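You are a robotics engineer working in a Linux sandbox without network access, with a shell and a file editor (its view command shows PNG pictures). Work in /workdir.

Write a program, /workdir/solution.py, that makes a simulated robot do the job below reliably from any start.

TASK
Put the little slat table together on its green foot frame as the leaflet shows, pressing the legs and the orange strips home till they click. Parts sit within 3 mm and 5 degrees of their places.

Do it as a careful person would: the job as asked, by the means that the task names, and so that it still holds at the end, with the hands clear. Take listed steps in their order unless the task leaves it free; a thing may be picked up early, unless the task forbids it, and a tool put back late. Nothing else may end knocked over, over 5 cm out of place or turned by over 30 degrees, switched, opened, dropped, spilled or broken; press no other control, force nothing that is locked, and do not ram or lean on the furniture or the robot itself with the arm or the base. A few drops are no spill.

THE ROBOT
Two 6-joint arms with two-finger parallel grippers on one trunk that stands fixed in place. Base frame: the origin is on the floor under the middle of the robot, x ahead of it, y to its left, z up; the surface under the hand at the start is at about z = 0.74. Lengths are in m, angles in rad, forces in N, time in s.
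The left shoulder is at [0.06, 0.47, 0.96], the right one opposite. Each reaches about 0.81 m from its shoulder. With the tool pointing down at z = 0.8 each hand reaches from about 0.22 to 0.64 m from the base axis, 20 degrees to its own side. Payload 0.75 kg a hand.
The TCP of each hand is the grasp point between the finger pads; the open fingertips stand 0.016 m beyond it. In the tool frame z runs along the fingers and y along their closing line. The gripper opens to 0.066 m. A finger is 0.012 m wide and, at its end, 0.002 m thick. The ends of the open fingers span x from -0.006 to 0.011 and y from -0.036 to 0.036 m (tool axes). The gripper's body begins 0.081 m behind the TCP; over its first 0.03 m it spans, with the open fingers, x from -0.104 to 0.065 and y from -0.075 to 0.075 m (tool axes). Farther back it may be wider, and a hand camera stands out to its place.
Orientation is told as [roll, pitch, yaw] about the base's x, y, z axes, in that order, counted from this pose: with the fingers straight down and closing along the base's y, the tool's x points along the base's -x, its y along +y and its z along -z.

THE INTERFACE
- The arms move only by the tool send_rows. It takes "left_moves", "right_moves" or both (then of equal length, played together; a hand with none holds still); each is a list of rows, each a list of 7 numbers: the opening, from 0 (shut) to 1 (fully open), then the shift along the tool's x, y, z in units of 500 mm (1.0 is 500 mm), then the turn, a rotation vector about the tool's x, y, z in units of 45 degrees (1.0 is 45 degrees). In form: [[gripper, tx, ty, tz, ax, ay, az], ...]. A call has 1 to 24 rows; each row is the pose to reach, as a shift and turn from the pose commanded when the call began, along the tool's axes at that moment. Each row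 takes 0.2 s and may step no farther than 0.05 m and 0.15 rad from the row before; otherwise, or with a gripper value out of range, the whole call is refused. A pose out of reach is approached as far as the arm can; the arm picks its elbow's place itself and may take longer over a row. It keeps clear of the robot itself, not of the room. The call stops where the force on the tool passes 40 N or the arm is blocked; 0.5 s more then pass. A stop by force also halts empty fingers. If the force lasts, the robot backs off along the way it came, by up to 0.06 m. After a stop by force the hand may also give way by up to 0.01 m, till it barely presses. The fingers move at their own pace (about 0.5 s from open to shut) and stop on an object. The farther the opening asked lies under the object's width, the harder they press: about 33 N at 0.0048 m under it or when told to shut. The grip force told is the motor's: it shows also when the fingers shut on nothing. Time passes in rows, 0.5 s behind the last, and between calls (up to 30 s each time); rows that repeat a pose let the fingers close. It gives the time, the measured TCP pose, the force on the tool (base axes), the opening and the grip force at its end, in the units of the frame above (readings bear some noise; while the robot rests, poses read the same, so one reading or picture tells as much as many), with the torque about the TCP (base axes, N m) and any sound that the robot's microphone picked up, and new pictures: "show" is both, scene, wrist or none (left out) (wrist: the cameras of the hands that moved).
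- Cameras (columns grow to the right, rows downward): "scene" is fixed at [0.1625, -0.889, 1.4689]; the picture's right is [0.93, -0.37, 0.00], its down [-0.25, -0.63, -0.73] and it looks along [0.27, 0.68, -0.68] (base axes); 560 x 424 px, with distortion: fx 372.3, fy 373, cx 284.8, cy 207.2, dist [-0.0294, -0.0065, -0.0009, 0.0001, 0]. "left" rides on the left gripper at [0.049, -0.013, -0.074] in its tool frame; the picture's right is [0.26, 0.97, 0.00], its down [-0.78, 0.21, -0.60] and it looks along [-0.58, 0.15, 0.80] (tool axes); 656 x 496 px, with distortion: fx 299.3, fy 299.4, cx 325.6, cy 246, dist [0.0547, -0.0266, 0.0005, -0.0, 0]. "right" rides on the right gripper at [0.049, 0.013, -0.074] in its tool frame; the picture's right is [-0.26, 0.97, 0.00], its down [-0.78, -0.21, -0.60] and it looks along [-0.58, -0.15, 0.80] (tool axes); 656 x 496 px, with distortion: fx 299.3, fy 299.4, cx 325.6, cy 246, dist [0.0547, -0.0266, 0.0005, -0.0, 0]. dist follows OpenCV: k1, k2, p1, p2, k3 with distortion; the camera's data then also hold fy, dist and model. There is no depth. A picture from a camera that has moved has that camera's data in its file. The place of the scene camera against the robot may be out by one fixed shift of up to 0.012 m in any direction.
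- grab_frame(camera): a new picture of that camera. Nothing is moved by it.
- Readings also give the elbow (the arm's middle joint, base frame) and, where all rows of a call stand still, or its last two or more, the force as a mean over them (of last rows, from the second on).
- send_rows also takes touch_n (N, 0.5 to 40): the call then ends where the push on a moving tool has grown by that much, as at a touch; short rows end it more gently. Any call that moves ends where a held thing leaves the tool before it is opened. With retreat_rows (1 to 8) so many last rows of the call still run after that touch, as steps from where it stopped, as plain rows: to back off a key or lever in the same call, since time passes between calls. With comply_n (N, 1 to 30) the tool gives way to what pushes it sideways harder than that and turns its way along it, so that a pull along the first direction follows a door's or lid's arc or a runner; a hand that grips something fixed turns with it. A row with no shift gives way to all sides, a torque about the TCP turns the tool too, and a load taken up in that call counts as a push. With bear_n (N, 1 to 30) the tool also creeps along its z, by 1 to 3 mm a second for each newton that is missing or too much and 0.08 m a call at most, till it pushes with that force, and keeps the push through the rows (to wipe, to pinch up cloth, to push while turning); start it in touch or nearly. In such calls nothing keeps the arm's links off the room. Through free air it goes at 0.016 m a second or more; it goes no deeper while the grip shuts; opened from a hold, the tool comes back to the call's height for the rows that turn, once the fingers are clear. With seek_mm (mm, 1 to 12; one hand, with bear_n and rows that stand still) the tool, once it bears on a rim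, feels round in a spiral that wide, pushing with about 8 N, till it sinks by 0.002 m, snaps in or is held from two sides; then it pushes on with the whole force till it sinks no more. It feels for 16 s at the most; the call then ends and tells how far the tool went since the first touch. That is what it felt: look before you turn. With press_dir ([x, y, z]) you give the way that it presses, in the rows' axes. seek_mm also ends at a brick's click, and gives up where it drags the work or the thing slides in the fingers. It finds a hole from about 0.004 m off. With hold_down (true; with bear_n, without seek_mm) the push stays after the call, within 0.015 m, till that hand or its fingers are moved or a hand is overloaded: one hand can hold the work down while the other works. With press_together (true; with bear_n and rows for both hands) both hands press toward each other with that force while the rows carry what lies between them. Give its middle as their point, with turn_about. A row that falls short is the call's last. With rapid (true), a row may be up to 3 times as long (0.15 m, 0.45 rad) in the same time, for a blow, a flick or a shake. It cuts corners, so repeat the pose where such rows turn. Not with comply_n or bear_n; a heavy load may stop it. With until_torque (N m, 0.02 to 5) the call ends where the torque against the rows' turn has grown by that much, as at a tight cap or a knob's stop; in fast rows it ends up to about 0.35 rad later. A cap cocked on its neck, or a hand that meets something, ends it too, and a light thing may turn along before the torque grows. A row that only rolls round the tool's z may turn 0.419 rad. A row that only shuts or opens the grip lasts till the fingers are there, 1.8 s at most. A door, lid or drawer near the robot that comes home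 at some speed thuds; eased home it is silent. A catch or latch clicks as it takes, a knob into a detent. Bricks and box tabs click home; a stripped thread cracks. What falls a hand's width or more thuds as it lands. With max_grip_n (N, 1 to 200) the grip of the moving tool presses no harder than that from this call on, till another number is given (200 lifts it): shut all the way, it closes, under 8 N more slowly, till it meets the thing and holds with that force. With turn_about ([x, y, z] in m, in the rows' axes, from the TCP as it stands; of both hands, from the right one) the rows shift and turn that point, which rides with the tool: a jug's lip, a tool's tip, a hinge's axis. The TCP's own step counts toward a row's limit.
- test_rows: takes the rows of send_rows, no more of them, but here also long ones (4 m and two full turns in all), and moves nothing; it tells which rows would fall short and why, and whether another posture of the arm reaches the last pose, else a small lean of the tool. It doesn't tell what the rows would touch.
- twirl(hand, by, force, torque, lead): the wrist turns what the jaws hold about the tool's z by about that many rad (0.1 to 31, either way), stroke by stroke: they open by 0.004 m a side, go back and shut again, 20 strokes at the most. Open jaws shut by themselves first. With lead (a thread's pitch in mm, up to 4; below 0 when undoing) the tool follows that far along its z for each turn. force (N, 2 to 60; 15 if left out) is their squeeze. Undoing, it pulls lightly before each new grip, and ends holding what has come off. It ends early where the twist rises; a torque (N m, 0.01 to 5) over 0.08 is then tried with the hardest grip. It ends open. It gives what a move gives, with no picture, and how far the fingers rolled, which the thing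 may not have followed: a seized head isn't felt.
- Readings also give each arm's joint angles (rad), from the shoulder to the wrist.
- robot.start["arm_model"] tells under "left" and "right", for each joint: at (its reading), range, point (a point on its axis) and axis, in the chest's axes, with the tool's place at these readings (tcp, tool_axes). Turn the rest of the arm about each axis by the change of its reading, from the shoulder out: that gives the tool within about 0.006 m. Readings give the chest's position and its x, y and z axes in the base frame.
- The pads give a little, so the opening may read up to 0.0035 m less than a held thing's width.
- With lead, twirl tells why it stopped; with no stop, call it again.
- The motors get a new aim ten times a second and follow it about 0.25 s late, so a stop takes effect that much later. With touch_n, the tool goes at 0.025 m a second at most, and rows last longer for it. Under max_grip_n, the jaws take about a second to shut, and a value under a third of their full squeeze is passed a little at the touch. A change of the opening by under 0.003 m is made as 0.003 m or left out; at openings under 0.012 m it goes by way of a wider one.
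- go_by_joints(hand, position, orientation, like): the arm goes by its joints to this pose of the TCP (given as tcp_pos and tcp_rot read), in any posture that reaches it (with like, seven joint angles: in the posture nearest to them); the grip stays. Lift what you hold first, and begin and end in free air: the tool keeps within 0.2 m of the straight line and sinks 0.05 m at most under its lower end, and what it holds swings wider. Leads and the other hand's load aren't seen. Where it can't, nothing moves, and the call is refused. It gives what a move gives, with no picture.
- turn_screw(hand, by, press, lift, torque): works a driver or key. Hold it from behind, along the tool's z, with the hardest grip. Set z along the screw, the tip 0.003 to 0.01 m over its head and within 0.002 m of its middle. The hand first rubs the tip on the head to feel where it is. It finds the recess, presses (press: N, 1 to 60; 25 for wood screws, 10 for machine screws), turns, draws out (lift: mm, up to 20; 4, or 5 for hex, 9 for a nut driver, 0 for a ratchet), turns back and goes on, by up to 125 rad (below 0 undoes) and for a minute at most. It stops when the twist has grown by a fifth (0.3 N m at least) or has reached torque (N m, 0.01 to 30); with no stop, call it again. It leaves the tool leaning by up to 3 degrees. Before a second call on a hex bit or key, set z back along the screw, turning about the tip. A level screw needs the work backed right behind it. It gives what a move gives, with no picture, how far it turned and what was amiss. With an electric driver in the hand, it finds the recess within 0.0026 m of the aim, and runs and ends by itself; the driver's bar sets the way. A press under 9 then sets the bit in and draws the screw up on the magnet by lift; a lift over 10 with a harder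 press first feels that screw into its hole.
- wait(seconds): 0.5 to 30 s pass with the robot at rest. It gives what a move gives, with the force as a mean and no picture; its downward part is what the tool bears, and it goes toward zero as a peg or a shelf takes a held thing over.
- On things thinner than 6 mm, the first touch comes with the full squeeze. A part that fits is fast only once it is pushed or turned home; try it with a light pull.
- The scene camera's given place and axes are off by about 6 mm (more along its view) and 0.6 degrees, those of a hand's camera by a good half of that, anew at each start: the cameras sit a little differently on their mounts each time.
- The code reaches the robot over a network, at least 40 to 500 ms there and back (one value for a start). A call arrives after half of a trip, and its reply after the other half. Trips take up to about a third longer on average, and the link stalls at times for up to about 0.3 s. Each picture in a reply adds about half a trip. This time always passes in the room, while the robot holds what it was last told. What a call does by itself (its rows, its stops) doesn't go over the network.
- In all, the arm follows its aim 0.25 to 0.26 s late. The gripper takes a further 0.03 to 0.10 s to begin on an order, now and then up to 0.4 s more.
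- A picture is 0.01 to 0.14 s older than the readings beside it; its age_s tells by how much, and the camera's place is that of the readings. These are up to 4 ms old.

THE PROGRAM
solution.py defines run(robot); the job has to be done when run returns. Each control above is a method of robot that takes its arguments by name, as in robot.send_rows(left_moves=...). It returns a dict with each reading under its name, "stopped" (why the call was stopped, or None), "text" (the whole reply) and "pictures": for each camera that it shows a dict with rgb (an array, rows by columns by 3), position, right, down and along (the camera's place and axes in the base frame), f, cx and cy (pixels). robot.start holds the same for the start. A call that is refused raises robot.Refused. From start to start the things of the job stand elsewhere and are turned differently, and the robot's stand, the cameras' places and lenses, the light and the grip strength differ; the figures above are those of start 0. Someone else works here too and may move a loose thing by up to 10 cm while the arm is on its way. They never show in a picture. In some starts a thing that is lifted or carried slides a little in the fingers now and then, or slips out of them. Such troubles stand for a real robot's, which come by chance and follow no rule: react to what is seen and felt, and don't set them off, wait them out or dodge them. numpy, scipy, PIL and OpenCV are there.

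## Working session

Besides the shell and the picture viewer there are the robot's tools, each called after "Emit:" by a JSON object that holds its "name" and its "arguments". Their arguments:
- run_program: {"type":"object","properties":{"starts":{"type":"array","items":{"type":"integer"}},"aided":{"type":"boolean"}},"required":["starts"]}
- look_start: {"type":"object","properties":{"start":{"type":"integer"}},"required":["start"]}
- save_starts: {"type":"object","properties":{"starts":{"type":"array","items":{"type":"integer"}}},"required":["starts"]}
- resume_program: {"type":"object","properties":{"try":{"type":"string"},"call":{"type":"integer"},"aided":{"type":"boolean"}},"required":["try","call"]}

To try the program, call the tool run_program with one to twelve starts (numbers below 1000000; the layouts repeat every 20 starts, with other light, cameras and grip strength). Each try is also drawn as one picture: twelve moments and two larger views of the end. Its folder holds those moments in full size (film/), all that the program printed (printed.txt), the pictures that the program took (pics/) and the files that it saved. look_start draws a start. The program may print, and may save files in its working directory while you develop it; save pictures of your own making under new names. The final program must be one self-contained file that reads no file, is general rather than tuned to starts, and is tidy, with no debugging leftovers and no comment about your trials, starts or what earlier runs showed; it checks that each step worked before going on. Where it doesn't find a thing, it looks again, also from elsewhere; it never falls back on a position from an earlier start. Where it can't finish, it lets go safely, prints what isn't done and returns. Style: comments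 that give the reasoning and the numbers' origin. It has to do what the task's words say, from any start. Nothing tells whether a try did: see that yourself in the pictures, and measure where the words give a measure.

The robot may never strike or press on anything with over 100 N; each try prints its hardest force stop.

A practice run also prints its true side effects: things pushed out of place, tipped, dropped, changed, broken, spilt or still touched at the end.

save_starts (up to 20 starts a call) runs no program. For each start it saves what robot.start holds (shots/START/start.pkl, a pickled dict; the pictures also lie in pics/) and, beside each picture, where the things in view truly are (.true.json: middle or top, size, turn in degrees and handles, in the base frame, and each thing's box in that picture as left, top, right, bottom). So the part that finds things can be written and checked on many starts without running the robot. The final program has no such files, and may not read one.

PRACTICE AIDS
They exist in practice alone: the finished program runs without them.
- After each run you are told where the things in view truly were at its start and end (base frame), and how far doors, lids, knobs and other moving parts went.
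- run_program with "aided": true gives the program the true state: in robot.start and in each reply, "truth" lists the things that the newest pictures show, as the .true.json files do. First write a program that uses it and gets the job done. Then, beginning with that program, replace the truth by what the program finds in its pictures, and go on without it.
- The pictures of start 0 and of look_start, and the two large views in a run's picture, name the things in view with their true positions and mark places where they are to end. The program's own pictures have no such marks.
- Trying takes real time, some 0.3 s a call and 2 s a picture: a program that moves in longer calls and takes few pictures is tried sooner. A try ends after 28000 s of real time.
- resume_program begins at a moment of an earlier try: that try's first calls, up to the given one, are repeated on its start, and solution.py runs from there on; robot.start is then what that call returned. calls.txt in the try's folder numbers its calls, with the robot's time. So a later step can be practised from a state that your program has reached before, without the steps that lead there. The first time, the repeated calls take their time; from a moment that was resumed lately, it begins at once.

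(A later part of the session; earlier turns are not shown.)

```bash
cd /workdir; cat dev/p/a_geo.py dev/p/b_shapes.py dev/p/d_parts.py dev/p/h_run.py
```

```text
import itertools
import re
from contextlib import suppress
from copy import copy, deepcopy
from dataclasses import dataclass, replace
from functools import reduce

import cv2
import numpy as np
from scipy.spatial import ConvexHull
from scipy.spatial.transform import Rotation

MM = 0.001
DEG = np.pi / 180
AXES = np.eye(3)


class Trouble(Exception):
    """A step did not work."""


class BaseLost(Trouble):
    """What a part is to be put on is not where it was."""


class WrongFace(Trouble):
    """A part is offered to a hand with its underside foremost."""


# ---------------------------------------------------------------- poses (4 x 4 matrices)

def pose(rotation=AXES, position=(0, 0, 0)):
    out = np.eye(4)
    out[:3, :3], out[:3, 3] = rotation, position
    return out


def about_x(angle):
    c, s = np.cos(angle), np.sin(angle)
    return np.array([[1, 0, 0], [0, c, -s], [0, s, c]])


def about_y(angle):
    c, s = np.cos(angle), np.sin(angle)
    return np.array([[c, 0, s], [0, 1, 0], [-s, 0, c]])


def about_z(angle):
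    c, s = np.cos(angle), np.sin(angle)
    return np.array([[c, -s, 0], [s, c, 0], [0, 0, 1]])


def at(x=0.0, y=0.0, z=0.0, yaw=0.0):
    return pose(about_z(yaw), (x, y, z))


def inverse(a):
    return pose(a[:3, :3].T, -a[:3, :3].T @ a[:3, 3])


def carry(a, points):
    return np.asarray(points) @ a[:3, :3].T + a[:3, 3]


def twist(six):
    """The pose made of a shift and a rotation vector."""
    return pose(cv2.Rodrigues(np.array(six[3:6], float))[0], six[:3])


def untwist(a):
    return np.r_[a[:3, 3], Rotation.from_matrix(a[:3, :3]).as_rotvec()]


def gap(a, b):
    """Shift and turn that lead from pose a to pose b, along the base's axes."""
    return untwist(pose(b[:3, :3] @ a[:3, :3].T, b[:3, 3] - a[:3, 3]))


def along_axes(a):
    """The matrix that turns a shift and turn from the base's axes into those of pose a."""
    return np.kron(np.eye(2), a[:3, :3].T)


def heading(a):
    return np.arctan2(a[1, 0], a[0, 0])


def levelled(a):
    return at(*a[:3, 3], heading(a))


def ramp(value, low, high):
    return np.clip((value - low) / (high - low), 0, 1)


# ---------------------------------------------------------------- shapes
# A model is a list of shapes. A shape tells the edges it shows to an eye, where a sight line runs
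# through it, and how far points lie from it, all in its own frame. An edge is (points, direction
# along it, direction out of the shape, cue, size); the cue names what tells inside from outside.

def circle(angles):
    out = np.c_[np.cos(angles), np.sin(angles), np.zeros(len(angles))]
    return out, np.c_[-out[:, 1], out[:, 0], out[:, 2]]


@dataclass(frozen=True)
class Box:
    """Stands on its pose, centred in x and y."""
    place: np.ndarray
    size: tuple
    cue: str = ""
    rounding: float = 0.0

    def corners(self):
        x, y, z = self.size
        return np.array([[-x / 2, -y / 2, 0], [x / 2, y / 2, z]])

    def edges(self, eye):
        ends = self.corners()
        faces = (eye < ends[0], eye > ends[1])
        for along, i, j in ((0, 1, 2), (1, 0, 2)):
            count = max(10, int(self.size[along] / (4 * MM)))
            for side, top in itertools.product((0, 1), (0, 1)):
                if not (faces[side][i] or faces[top][j]):
                    continue
                points = np.empty((count, 3))
                points[:, along] = np.linspace(ends[0, along] + 3 * MM, ends[1, along] - 3 * MM, count)
                points[:, i], points[:, j] = ends[side, i], ends[top, j]
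                out = AXES[i] * (2 * side - 1) + AXES[j] * (2 * top - 1)
                if faces[side][i] and faces[top][j]:
                    # The crease between the lit top and a side: a rounded one shows at its middle.
                    yield points - 0.3 * self.rounding * out, AXES[along], out * [1, 1, -1], "crease", 3 * MM
                else:
                    graze = np.cross(AXES[along], points[0] - eye)
                    graze *= np.sign(graze @ out) / np.linalg.norm(graze)
                    # A lower edge lies in the thing's own shadow: it is trusted only when it is
                    # seen so steeply that the side above it shrinks to a line.
                    cue = self.cue if top or abs(graze[2]) < 0.12 else "under " + self.cue
                    yield points + self.rounding * (graze - out), AXES[along], out, cue, 1.0

    def crossing(self, eye, rays):
        inset = 0.3 * MM + self.rounding / 2
        low, high = self.corners()
        a, b = (low + inset - eye) / rays, (high - inset - eye) / rays
        return np.minimum(a, b).max(1), np.maximum(a, b).min(1)

    def distance(self, points):
        low, high = self.corners()
        over = np.maximum(low - points, points - high)
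        return np.linalg.norm(np.maximum(over, 0), axis=-1) + np.minimum(over.max(-1), 0)


@dataclass(frozen=True)
class Post:
    """An upright cylinder that stands on its pose. Its top may be chamfered."""
    place: np.ndarray
    radius: float
    height: float
    cue: str = ""
    chamfer: tuple = (0.0, 0.0)  # radius lost, height lost

    def edges(self, eye):
        away = np.hypot(eye[0], eye[1])
        front, half = np.arctan2(eye[1], eye[0]), np.arccos(min(1, self.radius / away))
        shaft = self.height - self.chamfer[1]
        if away > 2 * self.radius:
            heights = np.linspace(0, shaft, 2 + max(4, int(shaft / (3 * MM))))[1:-1, None] * AXES[2]
            for out in circle(front + np.array([-half, half]))[0]:
                yield self.radius * out + heights, AXES[2], out, self.cue, self.radius / 2
        if self.cue != "metal":
            # Of a chamfered top, the rim that reaches farther from the eye makes the outline.
            steep = self.chamfer[0] * eye[2] > self.chamfer[1] * away
            radius, z = (self.radius, shaft) if steep else (self.radius - self.chamfer[0], self.height)
            out, along = circle(front + np.pi + np.linspace(-1, 1, 9))
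            yield radius * out + z * AXES[2], along, out, self.cue, self.radius / 4

    def crossing(self, eye, rays):
        inset = 0.3 * MM + self.chamfer[0] / 2
        a, b = (rays[:, :2] ** 2).sum(1), rays[:, :2] @ eye[:2]
        root = np.sqrt(np.maximum(b * b - a * (eye[:2] @ eye[:2] - (self.radius - inset) ** 2), 0))
        low, high = (0.3 * MM - eye[2]) / rays[:, 2], (self.height - inset - eye[2]) / rays[:, 2]
        return (np.maximum((-b - root) / a, np.minimum(low, high)),
                np.minimum((-b + root) / a, np.maximum(low, high)))

    def distance(self, points):
        radial = np.hypot(points[..., 0], points[..., 1]) - self.radius
        upright = np.maximum(-points[..., 2], points[..., 2] - self.height)
        return np.hypot(np.maximum(radial, 0), np.maximum(upright, 0)) + np.minimum(np.maximum(radial, upright), 0)


@dataclass(frozen=True)
class Ring:
    """A level circle: the rim of a hole, or the bright top of a peg or of a leg's shoulder."""
    place: np.ndarray
    radius: float
    cue: str

    def edges(self, eye):
        if eye[2] > 0.25 * np.linalg.norm(eye):
            out, along = circle(np.linspace(0, 2 * np.pi, 16, endpoint=False))
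            yield self.radius * out, along, out, self.cue, min(self.radius, 4 * MM)


def moved(model, by):
    return [replace(shape, place=by @ shape.place) for shape in model]


def solids(model):
    return [shape for shape in model if not isinstance(shape, Ring)]


def unseen(model, eye, points):
    """Which points the model hides from the eye."""
    hidden = np.zeros(len(points), bool)
    for shape in solids(model):
        into = inverse(shape.place)
        origin = carry(into, eye)
        enter, leave = shape.crossing(origin, carry(into, points) - origin + 1e-9)
        hidden |= (enter < leave) & (enter < 1) & (leave > 0)
    return hidden


def outline(model, eye):
    """All edge samples that face the eye, as arrays in the model's frame."""
    columns = [[], [], [], [], []]
    for shape in model:
        if shape.cue:
            turn = shape.place[:3, :3].T
            for points, along, out, cue, size in shape.edges(carry(inverse(shape.place), eye)):
                spread = np.zeros_like(points)
                items = (carry(shape.place, points), (along + spread) @ turn, (out + spread) @ turn,
                         [cue] * len(points), [size] * len(points))
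                for column, item in zip(columns, items):
                    column.append(item)
    return [np.concatenate(column) for column in columns]


def clearance(points, model):
    """Least distance between the points (last but one axis) and the model."""
    return np.min([shape.distance(carry(inverse(shape.place), points)).min(-1) for shape in solids(model)], axis=0)


# ---------------------------------------------------------------- the kit
# Sizes as measured in close-up pictures. Each part's frame lies in the middle of its underside,
# with x along its length; the foot frame's x runs along its crossbar.

TABLE = 0.74
BAR_X, SOCKET_Y = 0.095, 0.068
PEGS = (np.arange(6) - 2.5) * 0.034
SOCKET_TOP = 0.034
LEG_BODY, SPIGOT = 0.090, 0.012
LEG_SEAT = 0.012
RAIL_SEAT = LEG_SEAT + LEG_BODY
RAIL_BODY, PEG = 0.0146, 0.0134
SLAT_BODY = 0.008
REST_TOP = TABLE + 0.012

FRAME = [Box(at(), (2 * BAR_X, 0.022, 0.012), "green", 2 * MM)]
for _x in (-BAR_X, BAR_X):
    FRAME.append(Box(at(_x), (0.026, 0.200, 0.012), "green", 2 * MM))
    for _y in (-SOCKET_Y, SOCKET_Y):
        FRAME.append(Post(at(_x, _y, 0.012), 0.012, SOCKET_TOP - 0.012, "black"))
        FRAME.append(Ring(at(_x, _y, SOCKET_TOP), 0.0087, "hole"))
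LEG = [Post(at(), 0.008, LEG_BODY, "metal"), Ring(at(z=LEG_BODY), 0.008, "bright"),
       Post(at(z=LEG_BODY), 0.005, SPIGOT, "black", (1.6 * MM, 3.3 * MM))]
RAIL = [Box(at(), (0.204, 0.022, RAIL_BODY), "green")]
RAIL += [Ring(at(x, 0, RAIL_BODY), 0.0058, "hole") for x in (-SOCKET_Y, SOCKET_Y)]
RAIL += [Post(at(x, 0, RAIL_BODY), 0.003, PEG, "", (1.2 * MM, 4 * MM)) for x in PEGS]
RAIL += [Ring(at(x, 0, RAIL_BODY + PEG), 0.0018, "bright") for x in PEGS]
STRIP = [Box(at(), (0.204, 0.018, 0.012), "orange")]
HOLDER = [Box(at(), (0.200, 0.055, 0.026), "pale")]
SLAT_REST = [Box(at(), (0.136, 0.290, 0.012))]
HOLDER_HOLES = (-0.075, -0.025, 0.025, 0.075)


def slat(cue):
    holes = [Ring(at(x, 0, SLAT_BODY), 0.0038, "hole") for x in (-BAR_X, BAR_X)]
    return [Box(at(), (0.240, 0.030, SLAT_BODY), cue), *holes]




def run(robot):
    job = Job(robot)
    try:
        job.get_bearings()
        job.make_room()
        job.build()
    except Exception as trouble:  # whatever went wrong, the hands are to end empty and clear
        print(f"Giving up: {trouble}. Not fitted: {job.not_done()}.")
        log("GAVE UP", traceback.format_exc()[-600:])
    job.stand_down()
```

```bash
cd /workdir; sed -n 265,330p dev/p/g_job.py; cat dev/p/d_parts.py
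```

```text
        arm.glide(at(z=0.03) @ start, pace=0.012)
        if overlap:
            arm.glide(at(overlap, 0, 0.04) @ start)

    def release(self, arm, thing, rise):
        """Opens a little, so as not to push the neighbours, and rises."""
        arm.grip(thing.kind.width + (2 * MARGIN if thing.kind in (FOOT, LEGS) else 4 * MM))
        thing.held = None
        arm.glide(at(z=rise) @ arm.tool())

    def lay_down(self, arm, thing, place):
        def goal(above):
            return at(z=above) @ place @ inverse(thing.held)

        if thing.kind is LEGS:
            # A leg stands only in the holder, whose holes are as narrow as a socket.
            holder, = self.of_kind(LEG_HOLDER)
            local, top = inverse(holder.place) @ place, HOLDER[0].size[2]
            taken = [(inverse(holder.place) @ leg.place)[0, 3] for leg in self.of_kind(LEGS) if leg is not thing]
            x = min(HOLDER_HOLES, key=lambda x: abs(x - local[0, 3]) + sum(abs(x - other) < 0.02 for other in taken))
            self.engage(arm, thing, holder, [*HOLDER, Ring(at(x, 0, top), 0.0087, "hole")],
                        at(x, 0, top - SOCKET_TOP + LEG_SEAT, heading(local)))
            place = holder.place @ at(x, 0, LEGS.level - TABLE, heading(local))
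        else:
            arm.travel(goal(0.03), thing.held)
            self.look_in_hand(arm.picture(), thing, (4, 12, 32))
            arm.glide(goal(0.01))
            arm.settle(at(z=0.006) @ place, ROUGHLY, thing.held)
        arm.glide(goal(-1 * MM), pace=0.005, free=False)
        log("laid", arm.miss(place, thing.held) * 1000)
        lies = arm.tool() @ thing.held
        thing.place = at(*lies[:2, 3], place[2, 3], heading(lies))
        self.release(arm, thing, 0.03)

    def choose_hold(self, things, place, on_top=False):
        """The best way to carry one of the things to the place: arm, thing, hold, and the part's turn
        at either end. On top of the table nothing stands in the hand's way."""
        best = (DETOUR if on_top else np.inf, None)
        for arm, thing in itertools.product(self.arms, things):
            kind, around = thing.kind, self.obstacles(thing)
            picking = hold_costs(arm, kind, thing.place, around if thing.place[2, 3] < TABLE + RAIL_SEAT - 0.01 else [])
            placing = hold_costs(arm, kind, place, [] if on_top else around)
            costs = carry_costs(kind, picking, placing) + (arm not in self.at_work) / 2
            k = costs.argmin()
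            way = (arm, thing, kind.holds[k][0], kind.turns[picking[k].argmin()], kind.turns[placing[k].argmin()])
            best = min(best, (costs[k], way), key=lambda choice: choice[0])
        log("HOLD", things[0].kind.name, round(best[0], 1), *((best[1][0].side, untwist(best[1][2] @ inverse(pose(FINGERS_DOWN)))[[0, 4]] * 1000) if best[1] else ()))
        return best[1]

    def choose_spot(self, thing, kind, picking):
        site = self.frame.place if self.built else self.site
        later = others(self.things, [thing]) + moved(FINISHED, site)
        seats = site @ np.array(dict(STEPS)[kind])
        return choose_spot(self.arms, kind, picking, seats, self.obstacles(thing), later, self.ground)

    def pass_on(self, giver, thing, roll, kind, hold):
        """The other hand takes the bar by its free end, coming from a side that lies `roll` further
        round it. To that hand, the bar is of the given kind."""
        taker, offered = self.other(giver), Thing(kind)
        in_hand = thing.held @ pose(about_x(roll), (0, 0, thing.kind.height / 2)) @ at(z=-kind.height / 2, yaw=np.pi)
        giver.travel(choose_meeting((giver, taker), (inverse(in_hand), hold)) @ inverse(in_hand))
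        offered.place, taker.opening = giver.tool() @ in_hand, kind.width + 4 * MARGIN
        self.at_work, holding = list(self.arms), giver
        try:
            self.grasp(taker, offered, hold, LOOSE)
            thing.kind, thing.held, holding = kind, offered.held, taker
# ---------------------------------------------------------------- the kit
# Sizes as measured in close-up pictures. Each part's frame lies in the middle of its underside,
# with x along its length; the foot frame's x runs along its crossbar.

TABLE = 0.74
BAR_X, SOCKET_Y = 0.095, 0.068
PEGS = (np.arange(6) - 2.5) * 0.034
SOCKET_TOP = 0.034
LEG_BODY, SPIGOT = 0.090, 0.012
LEG_SEAT = 0.012
RAIL_SEAT = LEG_SEAT + LEG_BODY
RAIL_BODY, PEG = 0.0146, 0.0134
SLAT_BODY = 0.008
REST_TOP = TABLE + 0.012

FRAME = [Box(at(), (2 * BAR_X, 0.022, 0.012), "green", 2 * MM)]
for _x in (-BAR_X, BAR_X):
    FRAME.append(Box(at(_x), (0.026, 0.200, 0.012), "green", 2 * MM))
    for _y in (-SOCKET_Y, SOCKET_Y):
        FRAME.append(Post(at(_x, _y, 0.012), 0.012, SOCKET_TOP - 0.012, "black"))
        FRAME.append(Ring(at(_x, _y, SOCKET_TOP), 0.0087, "hole"))
LEG = [Post(at(), 0.008, LEG_BODY, "metal"), Ring(at(z=LEG_BODY), 0.008, "bright"),
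       Post(at(z=LEG_BODY), 0.005, SPIGOT, "black", (1.6 * MM, 3.3 * MM))]
RAIL = [Box(at(), (0.204, 0.022, RAIL_BODY), "green")]
RAIL += [Ring(at(x, 0, RAIL_BODY), 0.0058, "hole") for x in (-SOCKET_Y, SOCKET_Y)]
RAIL += [Post(at(x, 0, RAIL_BODY), 0.003, PEG, "", (1.2 * MM, 4 * MM)) for x in PEGS]
RAIL += [Ring(at(x, 0, RAIL_BODY + PEG), 0.0018, "bright") for x in PEGS]
STRIP = [Box(at(), (0.204, 0.018, 0.012), "orange")]
HOLDER = [Box(at(), (0.200, 0.055, 0.026), "pale")]
SLAT_REST = [Box(at(), (0.136, 0.290, 0.012))]
HOLDER_HOLES = (-0.075, -0.025, 0.025, 0.075)


def slat(cue):
    holes = [Ring(at(x, 0, SLAT_BODY), 0.0038, "hole") for x in (-BAR_X, BAR_X)]
    return [Box(at(), (0.240, 0.030, SLAT_BODY), cue), *holes]
```

```bash
cd /workdir; cat dev/p/e_arm.py
```

```text
# ---------------------------------------------------------------- the arms
# Link lengths and joint ranges are those of the robot's arm model; the ranges keep a little spare.

UPPER_ARM = np.array([0.05955, 0, 0.3])
FOREARM, HAND = 0.3, 0.1997
JOINT_LOW = np.array([-2.6, -1.5, 0.36, -2.6, 0.25, -2.98])
JOINT_HIGH = np.array([2.6, 1.17, 2.75, 2.6, 2.12, 2.98])
OPENING = 0.066
CRUISE = 0.94  # with the TCP this high, a carried part clears all that stands on the table by 2 cm
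FINGERS_DOWN = np.diag([-1.0, 1.0, -1.0])

# Measured by moving each joint to and fro in small steps, and by pressing on the table:
PLAY = np.array([5.5, 13.5, 8, 3.5, 2.5, 6.5]) * 1e-3  # half the band in which friction holds a joint, rad
SAG = np.array([0, 18, 7, 0, 1.5, 0]) * 1e-3           # middle of that band (reading less command), rad
SCATTER = np.array([1.3, 2.5, 4.0]) * 1e-3             # how unevenly the three big joints step, rad
STIFFNESS = np.array([150, 270, 200, 40, 60, 8.0])     # N m per rad

# How well a pose is to be met (m and rad, along the goal's axes).
ROUGHLY = np.array([3 * MM, 2 * MM, 3 * MM, 0.02, 0.02, 0.015])
CLOSELY = np.array([2 * MM, 1 * MM, 0.7 * MM, 0.008, 0.006, 0.008])

# The finger's outline as the hand's camera sees it: x, y (outward from its pad) and z in the tool
# frame, mm. Each edge is start, end and the direction out of the finger.
FINGER_EDGES = np.array([[[7.0, 0, 16.2], [0.0, 0, 16.2], [0, 0, 1]],
                         [[-2.1, 0.2, 14.4], [-16.4, 4.1, -25.4], [-1, 0, 0]],
                         [[8.7, 3.4, 14.0], [15.3, 17.0, -18.2], [1, 1, 0.5]]]) * MM
FINGER_BODIES = [np.array(corners) * MM for corners in (
    [[8.3, 0, 16.2], [8.3, 2.5, 16.2], [-1.5, 0, 16.2], [-1.5, 2.5, 16.2],
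     [21, 7, -45], [21, 29, -45], [-27, 7, -55], [-27, 30, -55]],
    [[x, y, z] for x, z in ((17, -27), (26, -38), (29, -46), (29, -56), (10, -56)) for y in (5.5, 27)],
    [[x, y, z] for x in (-30, 25) for y in (6, 30) for z in (-50, -80)])]
PAD = np.array([3.4, 0, 16.2]) * MM  # middle of the fingertips' end, tool frame


def forward(shoulder, q):
    upper = about_z(q[0]) @ about_y(q[1])
    fore = upper @ about_y(q[2])
    tool = fore @ about_z(q[3]) @ about_y(q[4]) @ about_z(q[5])
    return pose(tool, shoulder + upper @ UPPER_ARM + FOREARM * fore[:, 2] + HAND * tool[:, 2])


def backward(shoulder, tools):
    """Joint angles (elbow up) for one tool pose or an array of them. Beyond reach, the elbow's
    angle runs on below its range."""
    wrist = tools[..., :3, 3] - HAND * tools[..., :3, 2] - shoulder
    x, y, z = np.moveaxis(wrist, -1, 0)
    upper, crank = np.linalg.norm(UPPER_ARM), np.arctan2(UPPER_ARM[0], UPPER_ARM[2])
    cosine = (x * x + y * y + z * z - upper ** 2 - FOREARM ** 2) / (2 * upper * FOREARM)
    bend = np.arccos(np.clip(cosine, -1, 1))
    turn = np.arctan2(y, x)
    lean = np.arctan2(np.hypot(x, y), z) - np.arctan2(FOREARM * np.sin(bend), upper + FOREARM * np.cos(bend)) - crank
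    slope = lean + bend + crank
    fore = Rotation.from_euler("ZY", np.stack([turn, slope], -1).reshape(-1, 2)).as_matrix()
    hand = np.swapaxes(fore.reshape(tools.shape[:-2] + (3, 3)), -1, -2) @ tools[..., :3, :3]
    return np.stack([turn, lean, bend + crank - np.maximum(cosine - 1, 0), np.arctan2(hand[..., 1, 2], hand[..., 0, 2]),
                     np.arccos(np.clip(hand[..., 2, 2], -1, 1)), np.arctan2(hand[..., 2, 1], -hand[..., 2, 0])], -1)


def jacobian(function, q):
    here = function(q)
    return np.stack([gap(here, function(q + 1e-6 * unit)) / 1e-6 for unit in np.eye(len(q))], 1)


def tool_at(position, yaw=0.0, tilt=0.0):
    """Fingers down and closing across the heading `yaw`, then swung forward by `tilt`."""
    return pose(about_z(yaw) @ about_y(-tilt) @ FINGERS_DOWN, position)


def between(a, b, share):
    step = gap(a, b) * share
    return pose(twist(step)[:3, :3] @ a[:3, :3], a[:3, 3] + step[:3])


class Arm:
    """One arm with its camera. Poses given to it and by it are true ones, unless they are called aims."""

    def __init__(self, robot, side):
        self.robot, self.side = robot, side
        self.sign = 1 if side == "left" else -1
        self.shoulder = np.array([0.06, 0.47 * self.sign, 0.96])
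        # What the readings get wrong: six joint zeros, a twist of the tool, the shoulder's place.
        self.errors = np.zeros(15)
        # The hand's camera in the tool frame, from the robot's data sheet till the fingers tell better.
        s = self.sign
        axes = np.array([[0.2562 * s, 0.9666, 0], [-0.7758, 0.2056 * s, -0.5966], [-0.5767, 0.1528 * s, 0.8025]])
        self.eye = pose(Rotation.from_matrix(axes.T).as_matrix(), (0.0487, -0.0128 * s, -0.0738))
        self.sag, self.band = SAG.copy(), PLAY.copy()
        self.opening, self.snapped = OPENING, False
        self.read(robot.start)
        self.aim, self.aim_known = forward(self.shoulder, self.q - self.sag), False

    # -- what the arm knows of itself

    def read(self, reply):
        """The joint angles and the TCP are read with separate noise, so both are merged."""
        def reading(name):
            return np.array(reply[f"{self.side}_{name}"])

        self.reply = reply
        for sound in re.findall("snap|click|pop", str(reply.get("heard"))):
            self.snapped = sound != "pop"  # a catch pops when it lets go again
        q = reading("joint angles")[[0, 1, 3, 4, 5, 6]] * [-self.sign, 1, 1, -self.sign, 1, -self.sign]
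        tcp = pose(Rotation.from_euler("xyz", reading("tcp_rot")).as_matrix() @ FINGERS_DOWN, reading("tcp_pos"))
        weights = np.array([3.5] * 3 + [1] * 3)  # noise: 0.16 mm and 0.55 mrad, against 0.55 mrad a joint
        slopes = jacobian(lambda a: forward(self.shoulder, a), q) * weights[:, None]
        miss = gap(forward(self.shoulder, q), tcp) * weights
        self.q = q + np.linalg.solve(slopes.T @ slopes + np.eye(6), slopes.T @ miss)
        self.width = float(reading("gripper_width"))
        self.force = np.array(reply.get(f"{self.side}_mean force", reading("ft_force")))

    def tool(self, q=None, errors=None):
        q, errors = self.q if q is None else q, self.errors if errors is None else errors
        return forward(self.shoulder + errors[12:], q + errors[:6]) @ twist(errors[6:12])

    def joints_for(self, tools):
        return backward(self.shoulder + self.errors[12:], tools @ inverse(twist(self.errors[6:12]))) - self.errors[:6]

    def spare(self, tools):
        """How far, in rad, the tightest joint is from the end of its range."""
        q = self.joints_for(tools)
        return np.minimum(q - JOINT_LOW, JOINT_HIGH - q).min(-1)

    # -- seeing

    def picture(self):
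        reply = self.robot.grab_frame(camera=self.side)
        self.read({**self.reply, "heard": None, **reply})
        picture = Picture(reply["pictures"][self.side])
        picture.arm, picture.q, picture.width = self, self.q, self.width
        return self.mask(picture)

    def mask(self, picture):
        picture.covered[:] = 0
        for body, side in itertools.product(FINGER_BODIES, (-1, 1)):
            picture.cover(carry(inverse(self.eye), (body + [0, picture.width / 2, 0]) * [1, side, 1]))
        return picture

    def camera(self, picture):
        return self.tool(picture.q) @ self.eye

    def viewpoint(self, point, yaw, tilt, distance, ahead=20 * DEG):
        """The tool pose that shows the point `ahead` of the fingers' direction. Up to about
        24 degrees the picture is free of the fingers."""
        seen = self.eye[:3, 3] * [1, 0, 1] + distance * np.array([-np.sin(ahead), 0, np.cos(ahead)])
        return tool_at(point, yaw, tilt) @ at(*-seen)

    def bearing(self, point):
        return np.arctan2(point[1] - self.shoulder[1], point[0] - self.shoulder[0])

    def find_eye(self, pictures):
        """The camera sits some millimetres off its stated place; the fingers' outline shows where.
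        Tells whether it did."""
        columns = [[], [], []]
        for (start, end, out), side in itertools.product(FINGER_EDGES, (-1, 1)):
            points = np.linspace(start, end, 10 if start[2] == end[2] else 30) + [0, pictures[0].width / 2, 0]
            for column, item in zip(columns, (points, (end - start) * 20, out / MM)):
                column.append(np.broadcast_to(item, points.shape) * [1, side, 1])
        edges = [np.vstack(column) for column in columns]
        edges += [np.full(len(edges[0]), "finger"), np.ones(len(edges[0]))]
        # Only the fingers are dark in all pictures, so the brightest of each pixel shows them clean.
        merged = copy(pictures[0])
        merged.rgb, merged.covered = np.max([picture.rgb for picture in pictures], axis=0), 0 * merged.covered
        fit = max((fit_edges(merged, lambda eye: edges, inverse(self.eye), [4 * MM] * 3 + [0.006] * 3, reach)
                   for reach in (40, 64)), key=Fit.share)
        if fit.share() < 0.8:
            return False
        self.eye = inverse(fit.pose)
        for picture in pictures:
            self.mask(picture)
        return True

    # -- moving

    def call(self, control, **arguments):
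        try:
            self.read(getattr(self.robot, control)(**arguments))
        except self.robot.Refused as refusal:
            raise Trouble(f"the robot refused a move: {refusal}") from refusal

    def play(self, aims):
        """Sends aims as rows. Returns why the robot stopped, if it did."""
        for first in range(0, len(aims), 24):
            batch = aims[first:first + 24]
            scale = np.array([0.5] * 3 + [np.pi / 4] * 3)
            rows = [[self.opening / OPENING, *map(float, untwist(inverse(self.aim) @ aim) / scale)] for aim in batch]
            self.call("send_rows", **{f"{self.side}_moves": rows}, show="none")
            self.aim = batch[-1]
            if self.reply["stopped"] or "out of reach" in self.reply["text"]:
                # The robot has put its aim about where the tool is, without telling exactly where.
                self.aim, self.aim_known = forward(self.shoulder, self.q), False
                return self.reply["stopped"] or "out of reach"
        return None

    def learn_aim(self):
        """Makes the robot's aim known again by giving it outright. Only for free air."""
        turn = Rotation.from_matrix(self.aim[:3, :3] @ FINGERS_DOWN).as_euler("xyz")
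        self.call("go_by_joints", hand=self.side, position=self.aim[:3, 3].tolist(), orientation=turn.tolist(),
                  like=list(self.reply[f"{self.side}_joint angles"]))
        self.aim_known = not self.reply["stopped"]

    def command(self, goals, pace):
        """Goes through joint commands in rows of at most `pace` m and 0.13 rad."""
        previous, aims = backward(self.shoulder, self.aim), []
        for goal in goals:
            fine = [forward(self.shoulder, q) for q in np.linspace(previous, goal, 9)]
            size = np.array([untwist(inverse(a) @ b) for a, b in zip(fine, fine[1:])]) * 8
            count = int(np.ceil(max(np.linalg.norm(size[:, :3], axis=1).max() / pace,
                                    np.linalg.norm(size[:, 3:], axis=1).max() / 0.13, 1)))
            aims += [forward(self.shoulder, q) for q in np.linspace(previous, goal, count + 1)[1:]]
            previous = goal
        return self.play(aims)

    def drive(self, waypoints, pace=0.03, free=True):
        """Goes through joint angles, as they will read. Each command leads by the band of friction on
        the side toward which the joint moves. A move through free air teaches band and sag."""
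        ways = np.tanh(np.diff([self.q, *waypoints], axis=0) / 0.0015)
        stop = self.command(waypoints - self.sag + self.band * ways, pace)
        log("  drive", self.side, len(waypoints), self.q, (self.q - backward(self.shoulder, self.aim)) * 1000, ways[-1], fine=2)
        if stop:
            raise Trouble(f"the {self.side} arm stopped: {stop}")
        if free:
            error = np.clip(self.q - waypoints[-1], -0.012, 0.012) * np.abs(ways[-1]) * [1, 1, 1, 0.5, 0.5, 0.7]
            self.sag += 0.35 * error
            self.band = np.clip(self.band - 0.2 * error * ways[-1], 0.4 * PLAY, 2 * PLAY)

    def press(self, point, forces):
        """Presses straight down at a point of the tool's frame, harder and harder till something
        snaps. Aiming deeper would not do: the soft joints would push as much sideways. So each
        joint's command leads by just the torque that the force takes of it."""
        start = self.q
        leads = -jacobian(lambda q: self.tool(q) @ at(*point), start)[2] / STIFFNESS
        for force in forces:
            if self.force[2] > 34:  # at 40 N the robot would stop
                break
            caught = self.snapped  # after the snap, one more push seats the part fully
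            stop = self.command([start - self.sag + force * leads + self.band * np.tanh(force * leads / 0.01)], 0.012)
            log("push", force, gap(self.tool(start), self.tool())[:3] * 1000, self.force)
            if stop or caught:
                break
        self.drive([self.q], 0.003, free=False)

    def line(self, start, goal, pace=0.03):
        size = gap(start, goal)
        count = int(np.ceil(max(np.linalg.norm(size[:3]) / (0.95 * pace), np.linalg.norm(size[3:]) / 0.12, 1)))
        tools = np.array([between(start, goal, k / count) for k in range(1, count + 1)])
        # High up and far out the arm cannot hold the tool upright: it is drawn in toward the shoulder.
        for tool in tools:
            inward = (self.shoulder - tool[:3, 3]) * [1, 1, 0]
            for _ in range(40):
                if self.joints_for(tool)[2] > JOINT_LOW[2] - 0.02:
                    break
                tool[:3, 3] += 2 * MM * inward / np.linalg.norm(inward)
        return list(self.joints_for(tools))

    def glide(self, *goals, pace=0.03, free=True):
        """Straight lines through the goals."""
        stations = [self.tool(), *goals]
        self.drive([q for a, b in zip(stations, goals) for q in self.line(a, b, pace)], pace, free)

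    def travel(self, goal, held=None):
        """Up to cruising height, across by the joints, and down to the goal. What is held stays level."""
        def raised(tool):
            return at(z=max(0, CRUISE - tool[2, 3])) @ tool

        if not self.aim_known:
            self.glide(raised(self.tool()))
            self.learn_aim()
        up = self.line(self.tool(), raised(self.tool()))
        down = self.line(goal, raised(goal))[::-1] + [self.joints_for(goal)]
        across = []
        for q in np.linspace(up[-1], down[0], 2 + int(np.abs(down[0] - up[-1]).max() / 0.3))[1:-1]:
            middle = self.tool(q)
            if held is not None and self.joints_for(levelled(middle @ held) @ inverse(held))[4] < JOINT_HIGH[4]:
                middle = levelled(middle @ held) @ inverse(held)
            across.append(self.line(middle, raised(middle))[-1])
        self.drive(up + across + down)

    def grip(self, opening):
        self.opening = float(np.clip(opening, 0, OPENING))
        self.play([self.aim])

    def holds(self, width):
        """The pads give, so the opening reads about 1 mm under the width."""
        return abs(self.width - width + 1 * MM) < 3 * MM

    def miss(self, goal, held=np.eye(4)):
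        """How far the goal lies from the frame `held` (given in the tool's), along the goal's axes."""
        return along_axes(goal) @ gap(self.tool() @ held, goal)

    def nudge(self, goal, held, tolerance, free=True):
        """One small step toward the goal. The big joints step unevenly, so each is left held by its
        friction unless moving it promises to do better than the wrist alone can."""
        slopes = along_axes(goal) @ jacobian(lambda q: self.tool(q) @ held, self.q) / tolerance[:, None]
        miss = self.miss(goal, held) / tolerance
        choices = []
        for big in itertools.product((False, True), repeat=3):
            moving = np.array(big + (True,) * 3)
            step = np.zeros(6)
            step[moving] = np.linalg.lstsq(slopes[:, moving], miss, rcond=None)[0]
            spread = ((slopes[:, :3] * SCATTER * big) ** 2).sum()
            choices.append((((miss - slopes @ step) ** 2).sum() + spread, moving, step))
        _, moving, step = min(choices, key=lambda choice: choice[0])
        wanted = self.q + step / max(1, np.abs(step).max() / 0.08)
        self.drive([wanted], 0.01, free)
        log("  nudge", moving[:3] * 1, "step", step * 1000, "err", (self.q - wanted) * 1000, "miss", self.miss(goal, held) * 1000, fine=1)

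    def settle(self, goal, tolerance, held=np.eye(4), tries=8):
        """Nudges, in free air, till the miss is within the tolerance (m and rad, along the goal's axes)."""
        if self.spare(goal @ inverse(held)) < -0.02:
            raise Trouble(f"the {self.side} arm does not reach that far")
        for _ in range(tries):
            if (np.abs(self.miss(goal, held)) < tolerance).all():
                return
            self.nudge(goal, held, tolerance)
            if self.force[2] > 20:  # friction alone shows as up to 15 N
                raise Trouble(f"the {self.side} hand has met something")


def calibrate(arms, sightings):
    """Adjusts the arms' errors and the things' places to sightings (arm, picture, fit, thing).
    The things lie level at known heights."""
    pictures = list(dict.fromkeys(picture for _, picture, _, _ in sightings))
    things = list(dict.fromkeys(thing for *_, thing in sightings))
    # Unknowns and their spreads. Joint zeros are off by a few degrees, the tool and the shoulder by
    # millimetres, each picture has a small error of its own, and a thing may be anywhere.
    of_arm = [0.015] * 3 + [0.04] * 3 + [1.5 * MM] * 3 + [0.004] * 3 + [8 * MM, 3 * MM, 2 * MM]
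    spreads = [(arm, of_arm) for arm in arms]
    spreads += [(picture, [0.3 * MM] * 3 + [0.002] * 3) for picture in pictures]
    spreads += [(thing, [1.0] * 3) for thing in things]
    ends = np.cumsum([len(spread) for _, spread in spreads])
    columns = {key: slice(end - len(spread), end) for (key, spread), end in zip(spreads, ends)}
    prior = np.concatenate([spread for _, spread in spreads]) ** -2
    floor = np.diag([0.3 * MM, 0.3 * MM, 1 * MM, 0.02, 0.006, 0.002]) ** 2  # what the models' errors leave of a fit

    slopes, roots = np.zeros((len(sightings), 6, ends[-1])), []
    for slope, (arm, picture, fit, thing) in zip(slopes, sightings):
        by_errors = jacobian(lambda errors: arm.tool(picture.q, errors) @ arm.eye @ fit.pose, arm.errors)
        slope[:, columns[arm]] = along_axes(thing.place) @ by_errors
        slope[:, columns[picture]] = slope[:, columns[arm]][:, 6:12]
        slope[:, columns[thing]] = -np.eye(6)[:, [0, 1, 5]]
        roots.append(np.linalg.cholesky(np.linalg.inv(np.linalg.inv(fit.information + np.eye(6)) + floor)).T)
    slopes, trust = roots @ slopes, np.ones(len(sightings))
    for _ in range(6):
        misses = np.array([root @ untwist(inverse(thing.place) @ arm.camera(picture) @ fit.pose)
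                           for root, (arm, picture, fit, thing) in zip(roots, sightings)])
        weighted, pull = (slopes * trust[:, None, None]).reshape(-1, ends[-1]), np.zeros(ends[-1])
        pull[:15 * len(arms)] = np.concatenate([arm.errors for arm in arms])
        step = -np.linalg.solve(weighted.T @ slopes.reshape(-1, ends[-1]) + np.diag(prior),
                                weighted.T @ misses.ravel() + prior * pull)
        for arm in arms:
            arm.errors = arm.errors + step[columns[arm]]
        for thing in things:
            x, y, yaw = step[columns[thing]]
            thing.place = thing.place @ at(x, y, 0, yaw)
        off = np.linalg.norm(misses + slopes @ step, axis=1)
        trust = 1 / (1 + (off / 3) ** 2)  # a sighting over three standard deviations off counts little
```

```bash
cd /workdir; cat dev/p/f_plan.py; cat dev/offpics.py; cat dev/head.txt; cat dev/final.py dev/mk.sh
```

```text
# ---------------------------------------------------------------- holds and places

def lattice(*ranges):
    return np.array(list(itertools.product(*(np.linspace(a, b, 2 + int((b - a) / 20)) for a, b in ranges)))) * MM


# The hand behind its fingers, in the tool frame (mm): slider, the housing opposite the camera, camera, wrist.
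HAND_POINTS = np.vstack([lattice((-25, 25), (-75, 75), (-100, -81)), lattice((-104, -20), (-30, 30), (-113, -95)),
                         lattice((25, 70), (-30, 30), (-98, -60)), lattice((-35, 35), (-35, 35), (-240, -130))[::2]])
FINGER_POINTS = np.vstack([np.linspace(FINGER_BODIES[0][:4], FINGER_BODIES[0][4:], 9).reshape(-1, 3), FINGER_BODIES[1]])
# The slab that carries the arms overhangs the table's near edge.
PLATFORM_EDGE = 0.175
PLATFORM = [Box(at(PLATFORM_EDGE - 0.2), (0.4, 1.22, 0.84))]
# The room that the finished table takes up.
FINISHED = [Box(at(), (0.240, 0.204, RAIL_SEAT + RAIL_BODY + SLAT_BODY + 0.012))]


def holds(places, tilts, depth):
    """Tool poses in a part's frame, each with a cost. `places` are the fingertips' (x, z, cost); with
    `depth`, z is that of the fingertips' lowest corner. The camera sees best with little tilt."""
    return [(tool_at((x, 0, z + depth * abs(np.sin(tilt * DEG))), 0, tilt * DEG) @ at(*-PAD), cost + (tilt / 30) ** 2)
            for x, z, cost in places for tilt in tilts]


@dataclass(frozen=True, eq=False)
class Kind:
    name: str
    model: list
    cue: object
    level: float   # of its underside, where it is laid out
    width: float   # between the fingers
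    holds: list
    entry: float = 0.0  # how far above its seat it can first touch
    depth: float = 0.0  # how much lower it is let go
    span: float = 0.0   # from its middle to its outer holes
    turns: tuple = (0, np.pi)  # about z, that leave it looking the same
    upright: object = None     # of a part that has rolled over: what it is when it lies right

    @property
    def height(self):
        body = self.model[0]
        return body.size[2] if isinstance(body, Box) else body.height

    @property
    def holes(self):
        return np.array([[-self.span, 0, 0], [self.span, 0, 0]])


# Long parts are held toward the camera's end, so that this end is in the picture (it shows 54 mm
# behind the TCP). The fingertips stay 1.5 to 3 mm above the underside. A leg is held at half height.
TILTS, TIP = range(-10, 36, 5), 4.9 * MM
DETOUR = 9  # the cost of laying a part elsewhere first; for that, any hold along it will do


def bar_holds(best, second, z):
    anywhere = [(x, z, DETOUR + 10 * abs(x)) for x in np.linspace(-0.075, 0.075, 7)]
    return holds([(best, z, 0), (second, z, 0.5)], TILTS, TIP) + holds(anywhere, range(-20, 41, 10), TIP)


SLAT_HOLDS = bar_holds(-0.068, -0.056, 1.5 * MM)
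FOOT_HOLDS = holds([(0, 2.5 * MM, 0), (-0.02, 2.5 * MM, 0.7), (-0.04, 2.5 * MM, 2)], TILTS, TIP)
FOOT = Kind("foot frame", FRAME, green, TABLE, 0.022, FOOT_HOLDS)
# A leg's shiny foot is not seen but reckoned from its top, so it is expected to touch 1.5 mm early.
LEGS = Kind("leg", LEG, None, TABLE + 0.006, 0.016, holds([(0, 0.048, 0), (0, 0.058, 0.4)], range(0, 41, 5), 0),
            SOCKET_TOP - LEG_SEAT + 1.5 * MM, 8 * MM, 0, tuple(np.arange(0, 360, 15) * DEG))
RAILS = Kind("rail", RAIL, green, TABLE, 0.022, bar_holds(-0.050, -0.034, 3 * MM), SPIGOT, 8 * MM, SOCKET_Y)
STRIPS = Kind("strip", STRIP, warm, TABLE, 0.018, bar_holds(-0.060, -0.050, 3 * MM), PEG - SLAT_BODY, 4 * MM, PEGS[-1])
PALE_SLATS = Kind("pale slat", slat("pale"), warm, REST_TOP, 0.030, SLAT_HOLDS, PEG, 7 * MM, BAR_X)
DARK_SLATS = Kind("dark slat", slat("brown"), brown, REST_TOP, 0.030, SLAT_HOLDS, PEG, 7 * MM, BAR_X)
LEG_HOLDER = Kind("leg holder", HOLDER, warm, TABLE, 0.055, [])


def held_at_end(kind):
    """The kind without the holds that are only good for a detour."""
    return replace(kind, holds=[(hold, cost) for hold, cost in kind.holds if cost < DETOUR])


def on_side(kind, x):
    """A bar that has rolled onto its side, to be gripped 14 mm deep at x."""
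    length, width, height = kind.model[0].size
    return replace(kind, model=[replace(kind.model[0], size=(length, height, width))], width=height, span=0,
                   holds=holds([(x, width - 0.014, 0)], TILTS, TIP), upright=kind)


# A rail is gripped between two pegs, which now stand out sideways. A slat is alike on both faces,
# and a rail cannot rest on its pegs, so only a strip can lie on its back.
ON_SIDE = {kind: on_side(kind, -0.034 if kind is RAILS else -0.060) for kind in (RAILS, STRIPS, PALE_SLATS, DARK_SLATS)}
ON_BACK = replace(held_at_end(STRIPS), upright=STRIPS)

# The leaflet's steps in their order: what goes where, in the foot frame's frame.
STEPS = [(LEGS, [at(x, y, LEG_SEAT) for x in (-BAR_X, BAR_X) for y in (-SOCKET_Y, SOCKET_Y)]),
         (RAILS, [at(x, 0, RAIL_SEAT, np.pi / 2) for x in (-BAR_X, BAR_X)]),
         (DARK_SLATS, [at(0, y, RAIL_SEAT + RAIL_BODY) for y in PEGS[[0, -1]]]),
         (PALE_SLATS, [at(0, y, RAIL_SEAT + RAIL_BODY) for y in PEGS[1:-1]]),
         (STRIPS, [at(x, 0, RAIL_SEAT + RAIL_BODY + SLAT_BODY, np.pi / 2) for x in (-BAR_X, BAR_X)])]
MARGIN = 7 * MM  # between an open finger and the part


@dataclass(eq=False)
class Thing:
    kind: Kind
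    place: np.ndarray = None  # where it lies, or where it was taken from
    held: np.ndarray = None   # its pose in the tool's frame while it is in a hand

    def shapes(self):
        return moved(self.kind.model, self.place)


def others(things, but):
    return [shape for thing in things if thing not in but for shape in thing.shapes()]


def tools_for(kind, places):
    """Tool poses that hold the part at the places, by [place, hold, turn]."""
    return (np.reshape(places, (-1, 1, 1, 4, 4)) @ np.array([at(yaw=turn) for turn in kind.turns])
            @ np.array([hold for hold, _ in kind.holds])[:, None])


def reach_costs(arm, tools):
    """Nothing with the joints well within their ranges, also 4 cm higher up; infinite beyond them."""
    spare = np.minimum(arm.spare(tools), arm.spare(at(z=0.04) @ tools) + 0.04)
    twisted = (arm.joints_for(tools)[..., 5] / 2.5) ** 2
    return np.where(spare > 0.05, 3 * np.exp(-np.maximum(spare, 0) / 0.12), np.inf) + twisted


def any_turn(costs):
    return costs.min(-1, keepdims=True)


def with_room(costs, kind, tools, obstacles):
    """Adds nothing where the open hand is well clear of the obstacles, and infinity where it is not clear."""
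    costs, possible = costs.copy(), np.isfinite(costs)
    if possible.any():
        finger, tools = FINGER_POINTS + [0, kind.width / 2 + MARGIN, 0], tools[possible]
        for points, least in ((np.vstack([finger, finger * [1, -1, 1]]), 2 * MM), (HAND_POINTS, 10 * MM)):
            room = clearance(points @ np.swapaxes(tools[:, :3, :3], 1, 2) + tools[:, None, :3, 3], obstacles) - least
            costs[possible] += np.where(room > 0, 2 * np.exp(-np.maximum(room, 0) / least), np.inf)
    return costs


def hold_costs(arm, kind, place, obstacles):
    """The cost of each hold and turn on a part at this place."""
    tools = tools_for(kind, place)[0]
    return with_room(reach_costs(arm, tools), kind, tools, [*PLATFORM, *obstacles])


def carry_costs(kind, pick_costs, place_costs):
    """The cost of each hold, with the part turned the best way at either end."""
    return pick_costs.min(-1) + place_costs.min(-1) + [cost for _, cost in kind.holds]


def rim(model, spacing=0.012):
    """Points round the model's boxes."""
    points = []
    for box in model:
        if isinstance(box, Box):
            corners = np.array([[-1, -1, 0], [1, -1, 0], [1, 1, 0], [-1, 1, 0], [-1, -1, 0]]) * box.size / 2
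            for a, b in zip(corners, corners[1:]):
                points.append(carry(box.place, np.linspace(a, b, 2 + int(np.linalg.norm(b - a) / spacing))))
    return np.vstack(points)


def spread_out(points, places):
    return points @ np.swapaxes(places[:, :3, :3], 1, 2) + places[:, None, :3, 3]


class Ground:
    """The part of the table that is known to be there and free of strange things: what the kit's
    parts enclose as they are laid out, and 15 mm more, but for the rest under the six slats."""

    def __init__(self, things):
        self.sides = ConvexHull(rim(others(things, []))[:, :2]).equations
        self.slots = np.array([thing.place for thing in things if thing.kind.level == REST_TOP])
        along = np.angle(np.sum([np.exp(2j * heading(slot)) for slot in self.slots])) / 2
        self.rest = footprint(moved(SLAT_REST, at(*self.slots[:, :3, 3].mean(0), along)))

    def free(self, model, places):
        """Those of the places at which the model would lie flat on the table."""
        corners = spread_out(rim(model, 1), places)
        places = places[(corners[..., :2] @ self.sides[:, :2].T + self.sides[:, 2] < 15 * MM).all((-1, -2))]
        return places[clearance(spread_out(rim(model), places), self.rest) > 8 * MM]


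def choose_site(arms, frame, things, ground):
    """Where to build the table. Both arms must reach every seat, and each part has to be taken from
    beside the growing table. Returns the foot frame's place, and the rails and strips in its way."""
    right, left = arms
    bars = [thing for thing in things if thing.kind in (RAILS, STRIPS)]
    sites = np.array([at(x, y, TABLE, yaw * DEG) for x in np.arange(0.32, 0.50, 0.012)
                      for y in np.arange(-0.17, 0.09, 0.012) for yaw in range(90, 181, 10)])
    sites = np.concatenate([[frame.place], ground.free(FRAME, sites)])
    edge = spread_out(rim(FINISHED), sites)
    sites = sites[clearance(edge, footprint([*PLATFORM, *others(things, bars)])) > 12 * MM]
    loads = []  # for each rail, slat and strip: the costs of taking it, and by site those of seating it
    for kind, seats in STEPS[1:]:
        arm = right if kind in (RAILS, STRIPS) else left
        direct = held_at_end(kind)
        placing = np.max([any_turn(reach_costs(arm, tools_for(direct, sites @ seat))) for seat in seats], axis=0)
        around = [thing for thing in things if thing.kind is not LEGS]
        loads += [(thing, direct, hold_costs(arm, direct, thing.place, others(around, [thing])), placing)
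                  for thing in things if thing.kind is kind]
    legs = [thing.place for thing in things if thing.kind is LEGS]
    from_holder = any_turn(reach_costs(right, tools_for(LEGS, legs))).max(0)
    best = (np.inf, None, None)
    bounds = sum(placing.min((1, 2)) for *_, placing in loads)
    for k in np.argsort(bounds):
        total, in_way, table = bounds[k], [], moved(FINISHED, sites[k])
        for thing, kind, picking, placing in loads:
            if total >= best[0]:
                break
            costs, room = picking + placing[k], clearance(rim(thing.shapes()), footprint(table))
            if room < 0.12:
                costs = with_room(costs, kind, tools_for(kind, thing.place)[0], table)
            cost = carry_costs(kind, costs, np.zeros(1)).min() - placing[k].min()
            if cost > DETOUR - 1 or room < 8 * MM:
                in_way.append(thing)
                cost = DETOUR if thing in bars else 3 * DETOUR
            total += cost
        if total < best[0]:
            sockets = reach_costs(right, tools_for(LEGS, sites[k] @ np.array(STEPS[0][1])))
            total += carry_costs(LEGS, from_holder, sockets).min(-1).sum()
        if total < best[0] and not np.allclose(sites[k], frame.place):
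            around = others(things, in_way)
            ends = [[hold_costs(arm, FOOT, place, around) for place in (frame.place, sites[k])] for arm in arms]
            total += min(carry_costs(FOOT, *costs).min() for costs in ends)
        best = min(best, (total, sites[k], in_way), key=lambda choice: choice[0])
    if best[1] is not None:
        log("site", len(sites), round(best[0], 1))
        return best[1:]
    raise Trouble("there is no room to build the table")


def choose_spot(arms, kind, picking, seats, now, later, ground):
    """Where to lay a part so that it can be taken from there to the seats. `picking` is what each hold
    costs each arm now; `now` and `later` are what stands about when it is laid down and taken again."""
    spots = np.array([at(x, y, TABLE, yaw * DEG) for x in np.arange(0.2, 0.62, 0.015)
                      for y in np.arange(-0.55, 0.55, 0.015) for yaw in range(0, 180, 15)])
    spots = ground.free(kind.model, spots)
    if kind.level == REST_TOP:
        spots = np.concatenate([spots, ground.slots])
    spots = spots[clearance(spread_out(rim(kind.model), spots), footprint([*PLATFORM, *now, *later])) > 12 * MM]
    if not len(spots):
        raise Trouble(f"there is no room to lay the {kind.name} aside")
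    tools = tools_for(kind, spots)
    reaching = [reach_costs(arm, tools) for arm in arms]
    placing = [any_turn(reach_costs(arm, tools_for(kind, seats))).max(0) for arm in arms]

    def trip(one_end, other_end):
        return np.min([carry_costs(kind, a, b).min(-1) for a, b in zip(one_end, other_end)], axis=0)

    bounds, best = trip(picking, reaching) + trip(reaching, placing), (np.inf, None)
    for k in np.argsort(bounds)[:600]:
        if bounds[k] >= best[0]:
            break
        laying = [with_room(costs[k], kind, tools[k], [*PLATFORM, *now]) for costs in reaching]
        taking = [with_room(costs[k], kind, tools[k], [*PLATFORM, *later]) for costs in reaching]
        best = min(best, (trip(picking, laying) + trip(taking, placing), spots[k]), key=lambda choice: choice[0])
    if best[1] is None:
        raise Trouble(f"the {kind.name} cannot be brought within reach")
    log("spot", len(spots), round(best[0], 1), best[1][:2, 3] * 1000)
    return best[1]


def choose_meeting(arms, grips):
    """How to turn a bar, high up between the shoulders, so that each arm can reach its grip on it."""
    angles = list(itertools.product(range(0, 360, 15), (-15, 0, 15), range(0, 360, 15)))
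    places = np.array([pose(turn, (0.32, 0, 1.12)) for turn in Rotation.from_euler("ZYX", angles, True).as_matrix()])
    # The less the hands point upward, the higher they stay above the table.
    costs = sum(reach_costs(arm, places @ grip) + 2 * np.maximum((places @ grip)[:, 2, 2] + 0.5, 0) ** 2
                for arm, grip in zip(arms, grips))
    return places[costs.argmin()]


"""the survey of a try, rebuilt from its saved pictures"""
from ev import *
def picture_of(S,arm,f,eye0):
    d=json.load(open(f[:-4]+'.json'));d['rgb']=np.clip(cv2.imread(f)[:,:,::-1]*float(os.environ.get('GAIN',1)),0,255)
    R=S.Rotation.from_matrix(np.array([d['right'],d['down'],d['along']]).T).as_matrix()
    p=S.Picture(d);p.arm,p.q,p.width=arm,S.backward(arm.shoulder,S.pose(R,d['position'])@S.inverse(eye0)),0.066;p.file=f
    return arm.mask(p)
def fresh(S):
    class Rb: start=pickle.load(open('/workdir/shots/0/start.pkl','rb'))
    return S.Job(Rb())
def survey(S,run):
    """job and its survey pictures (cached calibration)"""
    job=fresh(S);eye0={a.side:a.eye for a in job.arms};cache=f'/workdir/v/survey/{run}.pkl';os.makedirs('/workdir/v/survey',exist_ok=True)
    files={s:sorted(glob.glob(f'/workdir/runs/{run}/pics/*_{s}.png'))[1:] for s in('left','right')}
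    job.more=lambda side,a,b:[picture_of(S,getattr(job,side),f,eye0[side]) for f in files[side][a:b]]
    if os.path.exists(cache):
        c=pickle.load(open(cache,'rb'))
        for a in job.arms: a.eye,a.errors=c[a.side]
        job.frame.place=c['frame'];return job,[picture_of(S,getattr(job,s),f,eye0[s]) for s,f in c['files']]
    for a in job.arms:
        it=iter(files[a.side]);a.travel=lambda *x:None;a.picture=(lambda a,it:lambda:picture_of(S,a,next(it),eye0[a.side]))(a,it)
    pics=job.survey(job.right)+job.survey(job.left)
    pickle.dump({**{a.side:(a.eye,a.errors) for a in job.arms},'frame':job.frame.place,'files':[(p.arm.side,p.file) for p in pics]},open(cache,'wb'))
    return job,pics
RUNS=sorted(os.path.basename(d) for p in ('020_*','022_*','023_*','030_*') for d in glob.glob('/workdir/runs/'+p))
"""Puts the slat table together on its green foot frame, in the leaflet's order: four legs pressed into
the sockets, two rails on the legs, six slats on the rails' pegs (the dark ones outermost), and two
orange strips pressed onto the pegs.

The parts fit to about a millimetre, while the arms' readings are off by degrees and their joints stick.
So everything rests on the hands' cameras:

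1. Each arm looks at the foot frame in several postures, which shows how its readings are off. The
   same pictures, laid onto the table's plane, show where the loose parts lie.
2. The foot frame is moved to where both arms can reach all its seats.
3. Part by part: look, grip, carry, then measure the part and its seat in one picture, lower it, and
   look again whether it has gone in. Legs and strips are pressed till their snap is heard; rails and
   slats are checked by sight once they are let go.

A part that slips or has been moved is searched for and taken again; a bar that has rolled over is
set right by passing it from hand to hand.
"""

# builds the final file: the parts without their log and checkpoint lines
import glob,re,sys
src=open('/workdir/dev/head.txt').read()+''.join(open(f).read() for f in sorted(glob.glob('/workdir/dev/p/[a-z]_*.py')))
src=''.join(l for l in src.splitlines(True) if not re.match(r'\s*(log|checkpoint)\(',l))
open(sys.argv[1] if len(sys.argv)>1 else '/workdir/solution.py','w').write(src);compile(src,'s','exec')
#!/bin/bash
# mk.sh experiment.py : builds solution.py from the parts, the harness and an experiment
cd /workdir; cat dev/p/[a-z]_*.py dev/harness.py $1 > solution.py; python -m py_compile solution.py
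```

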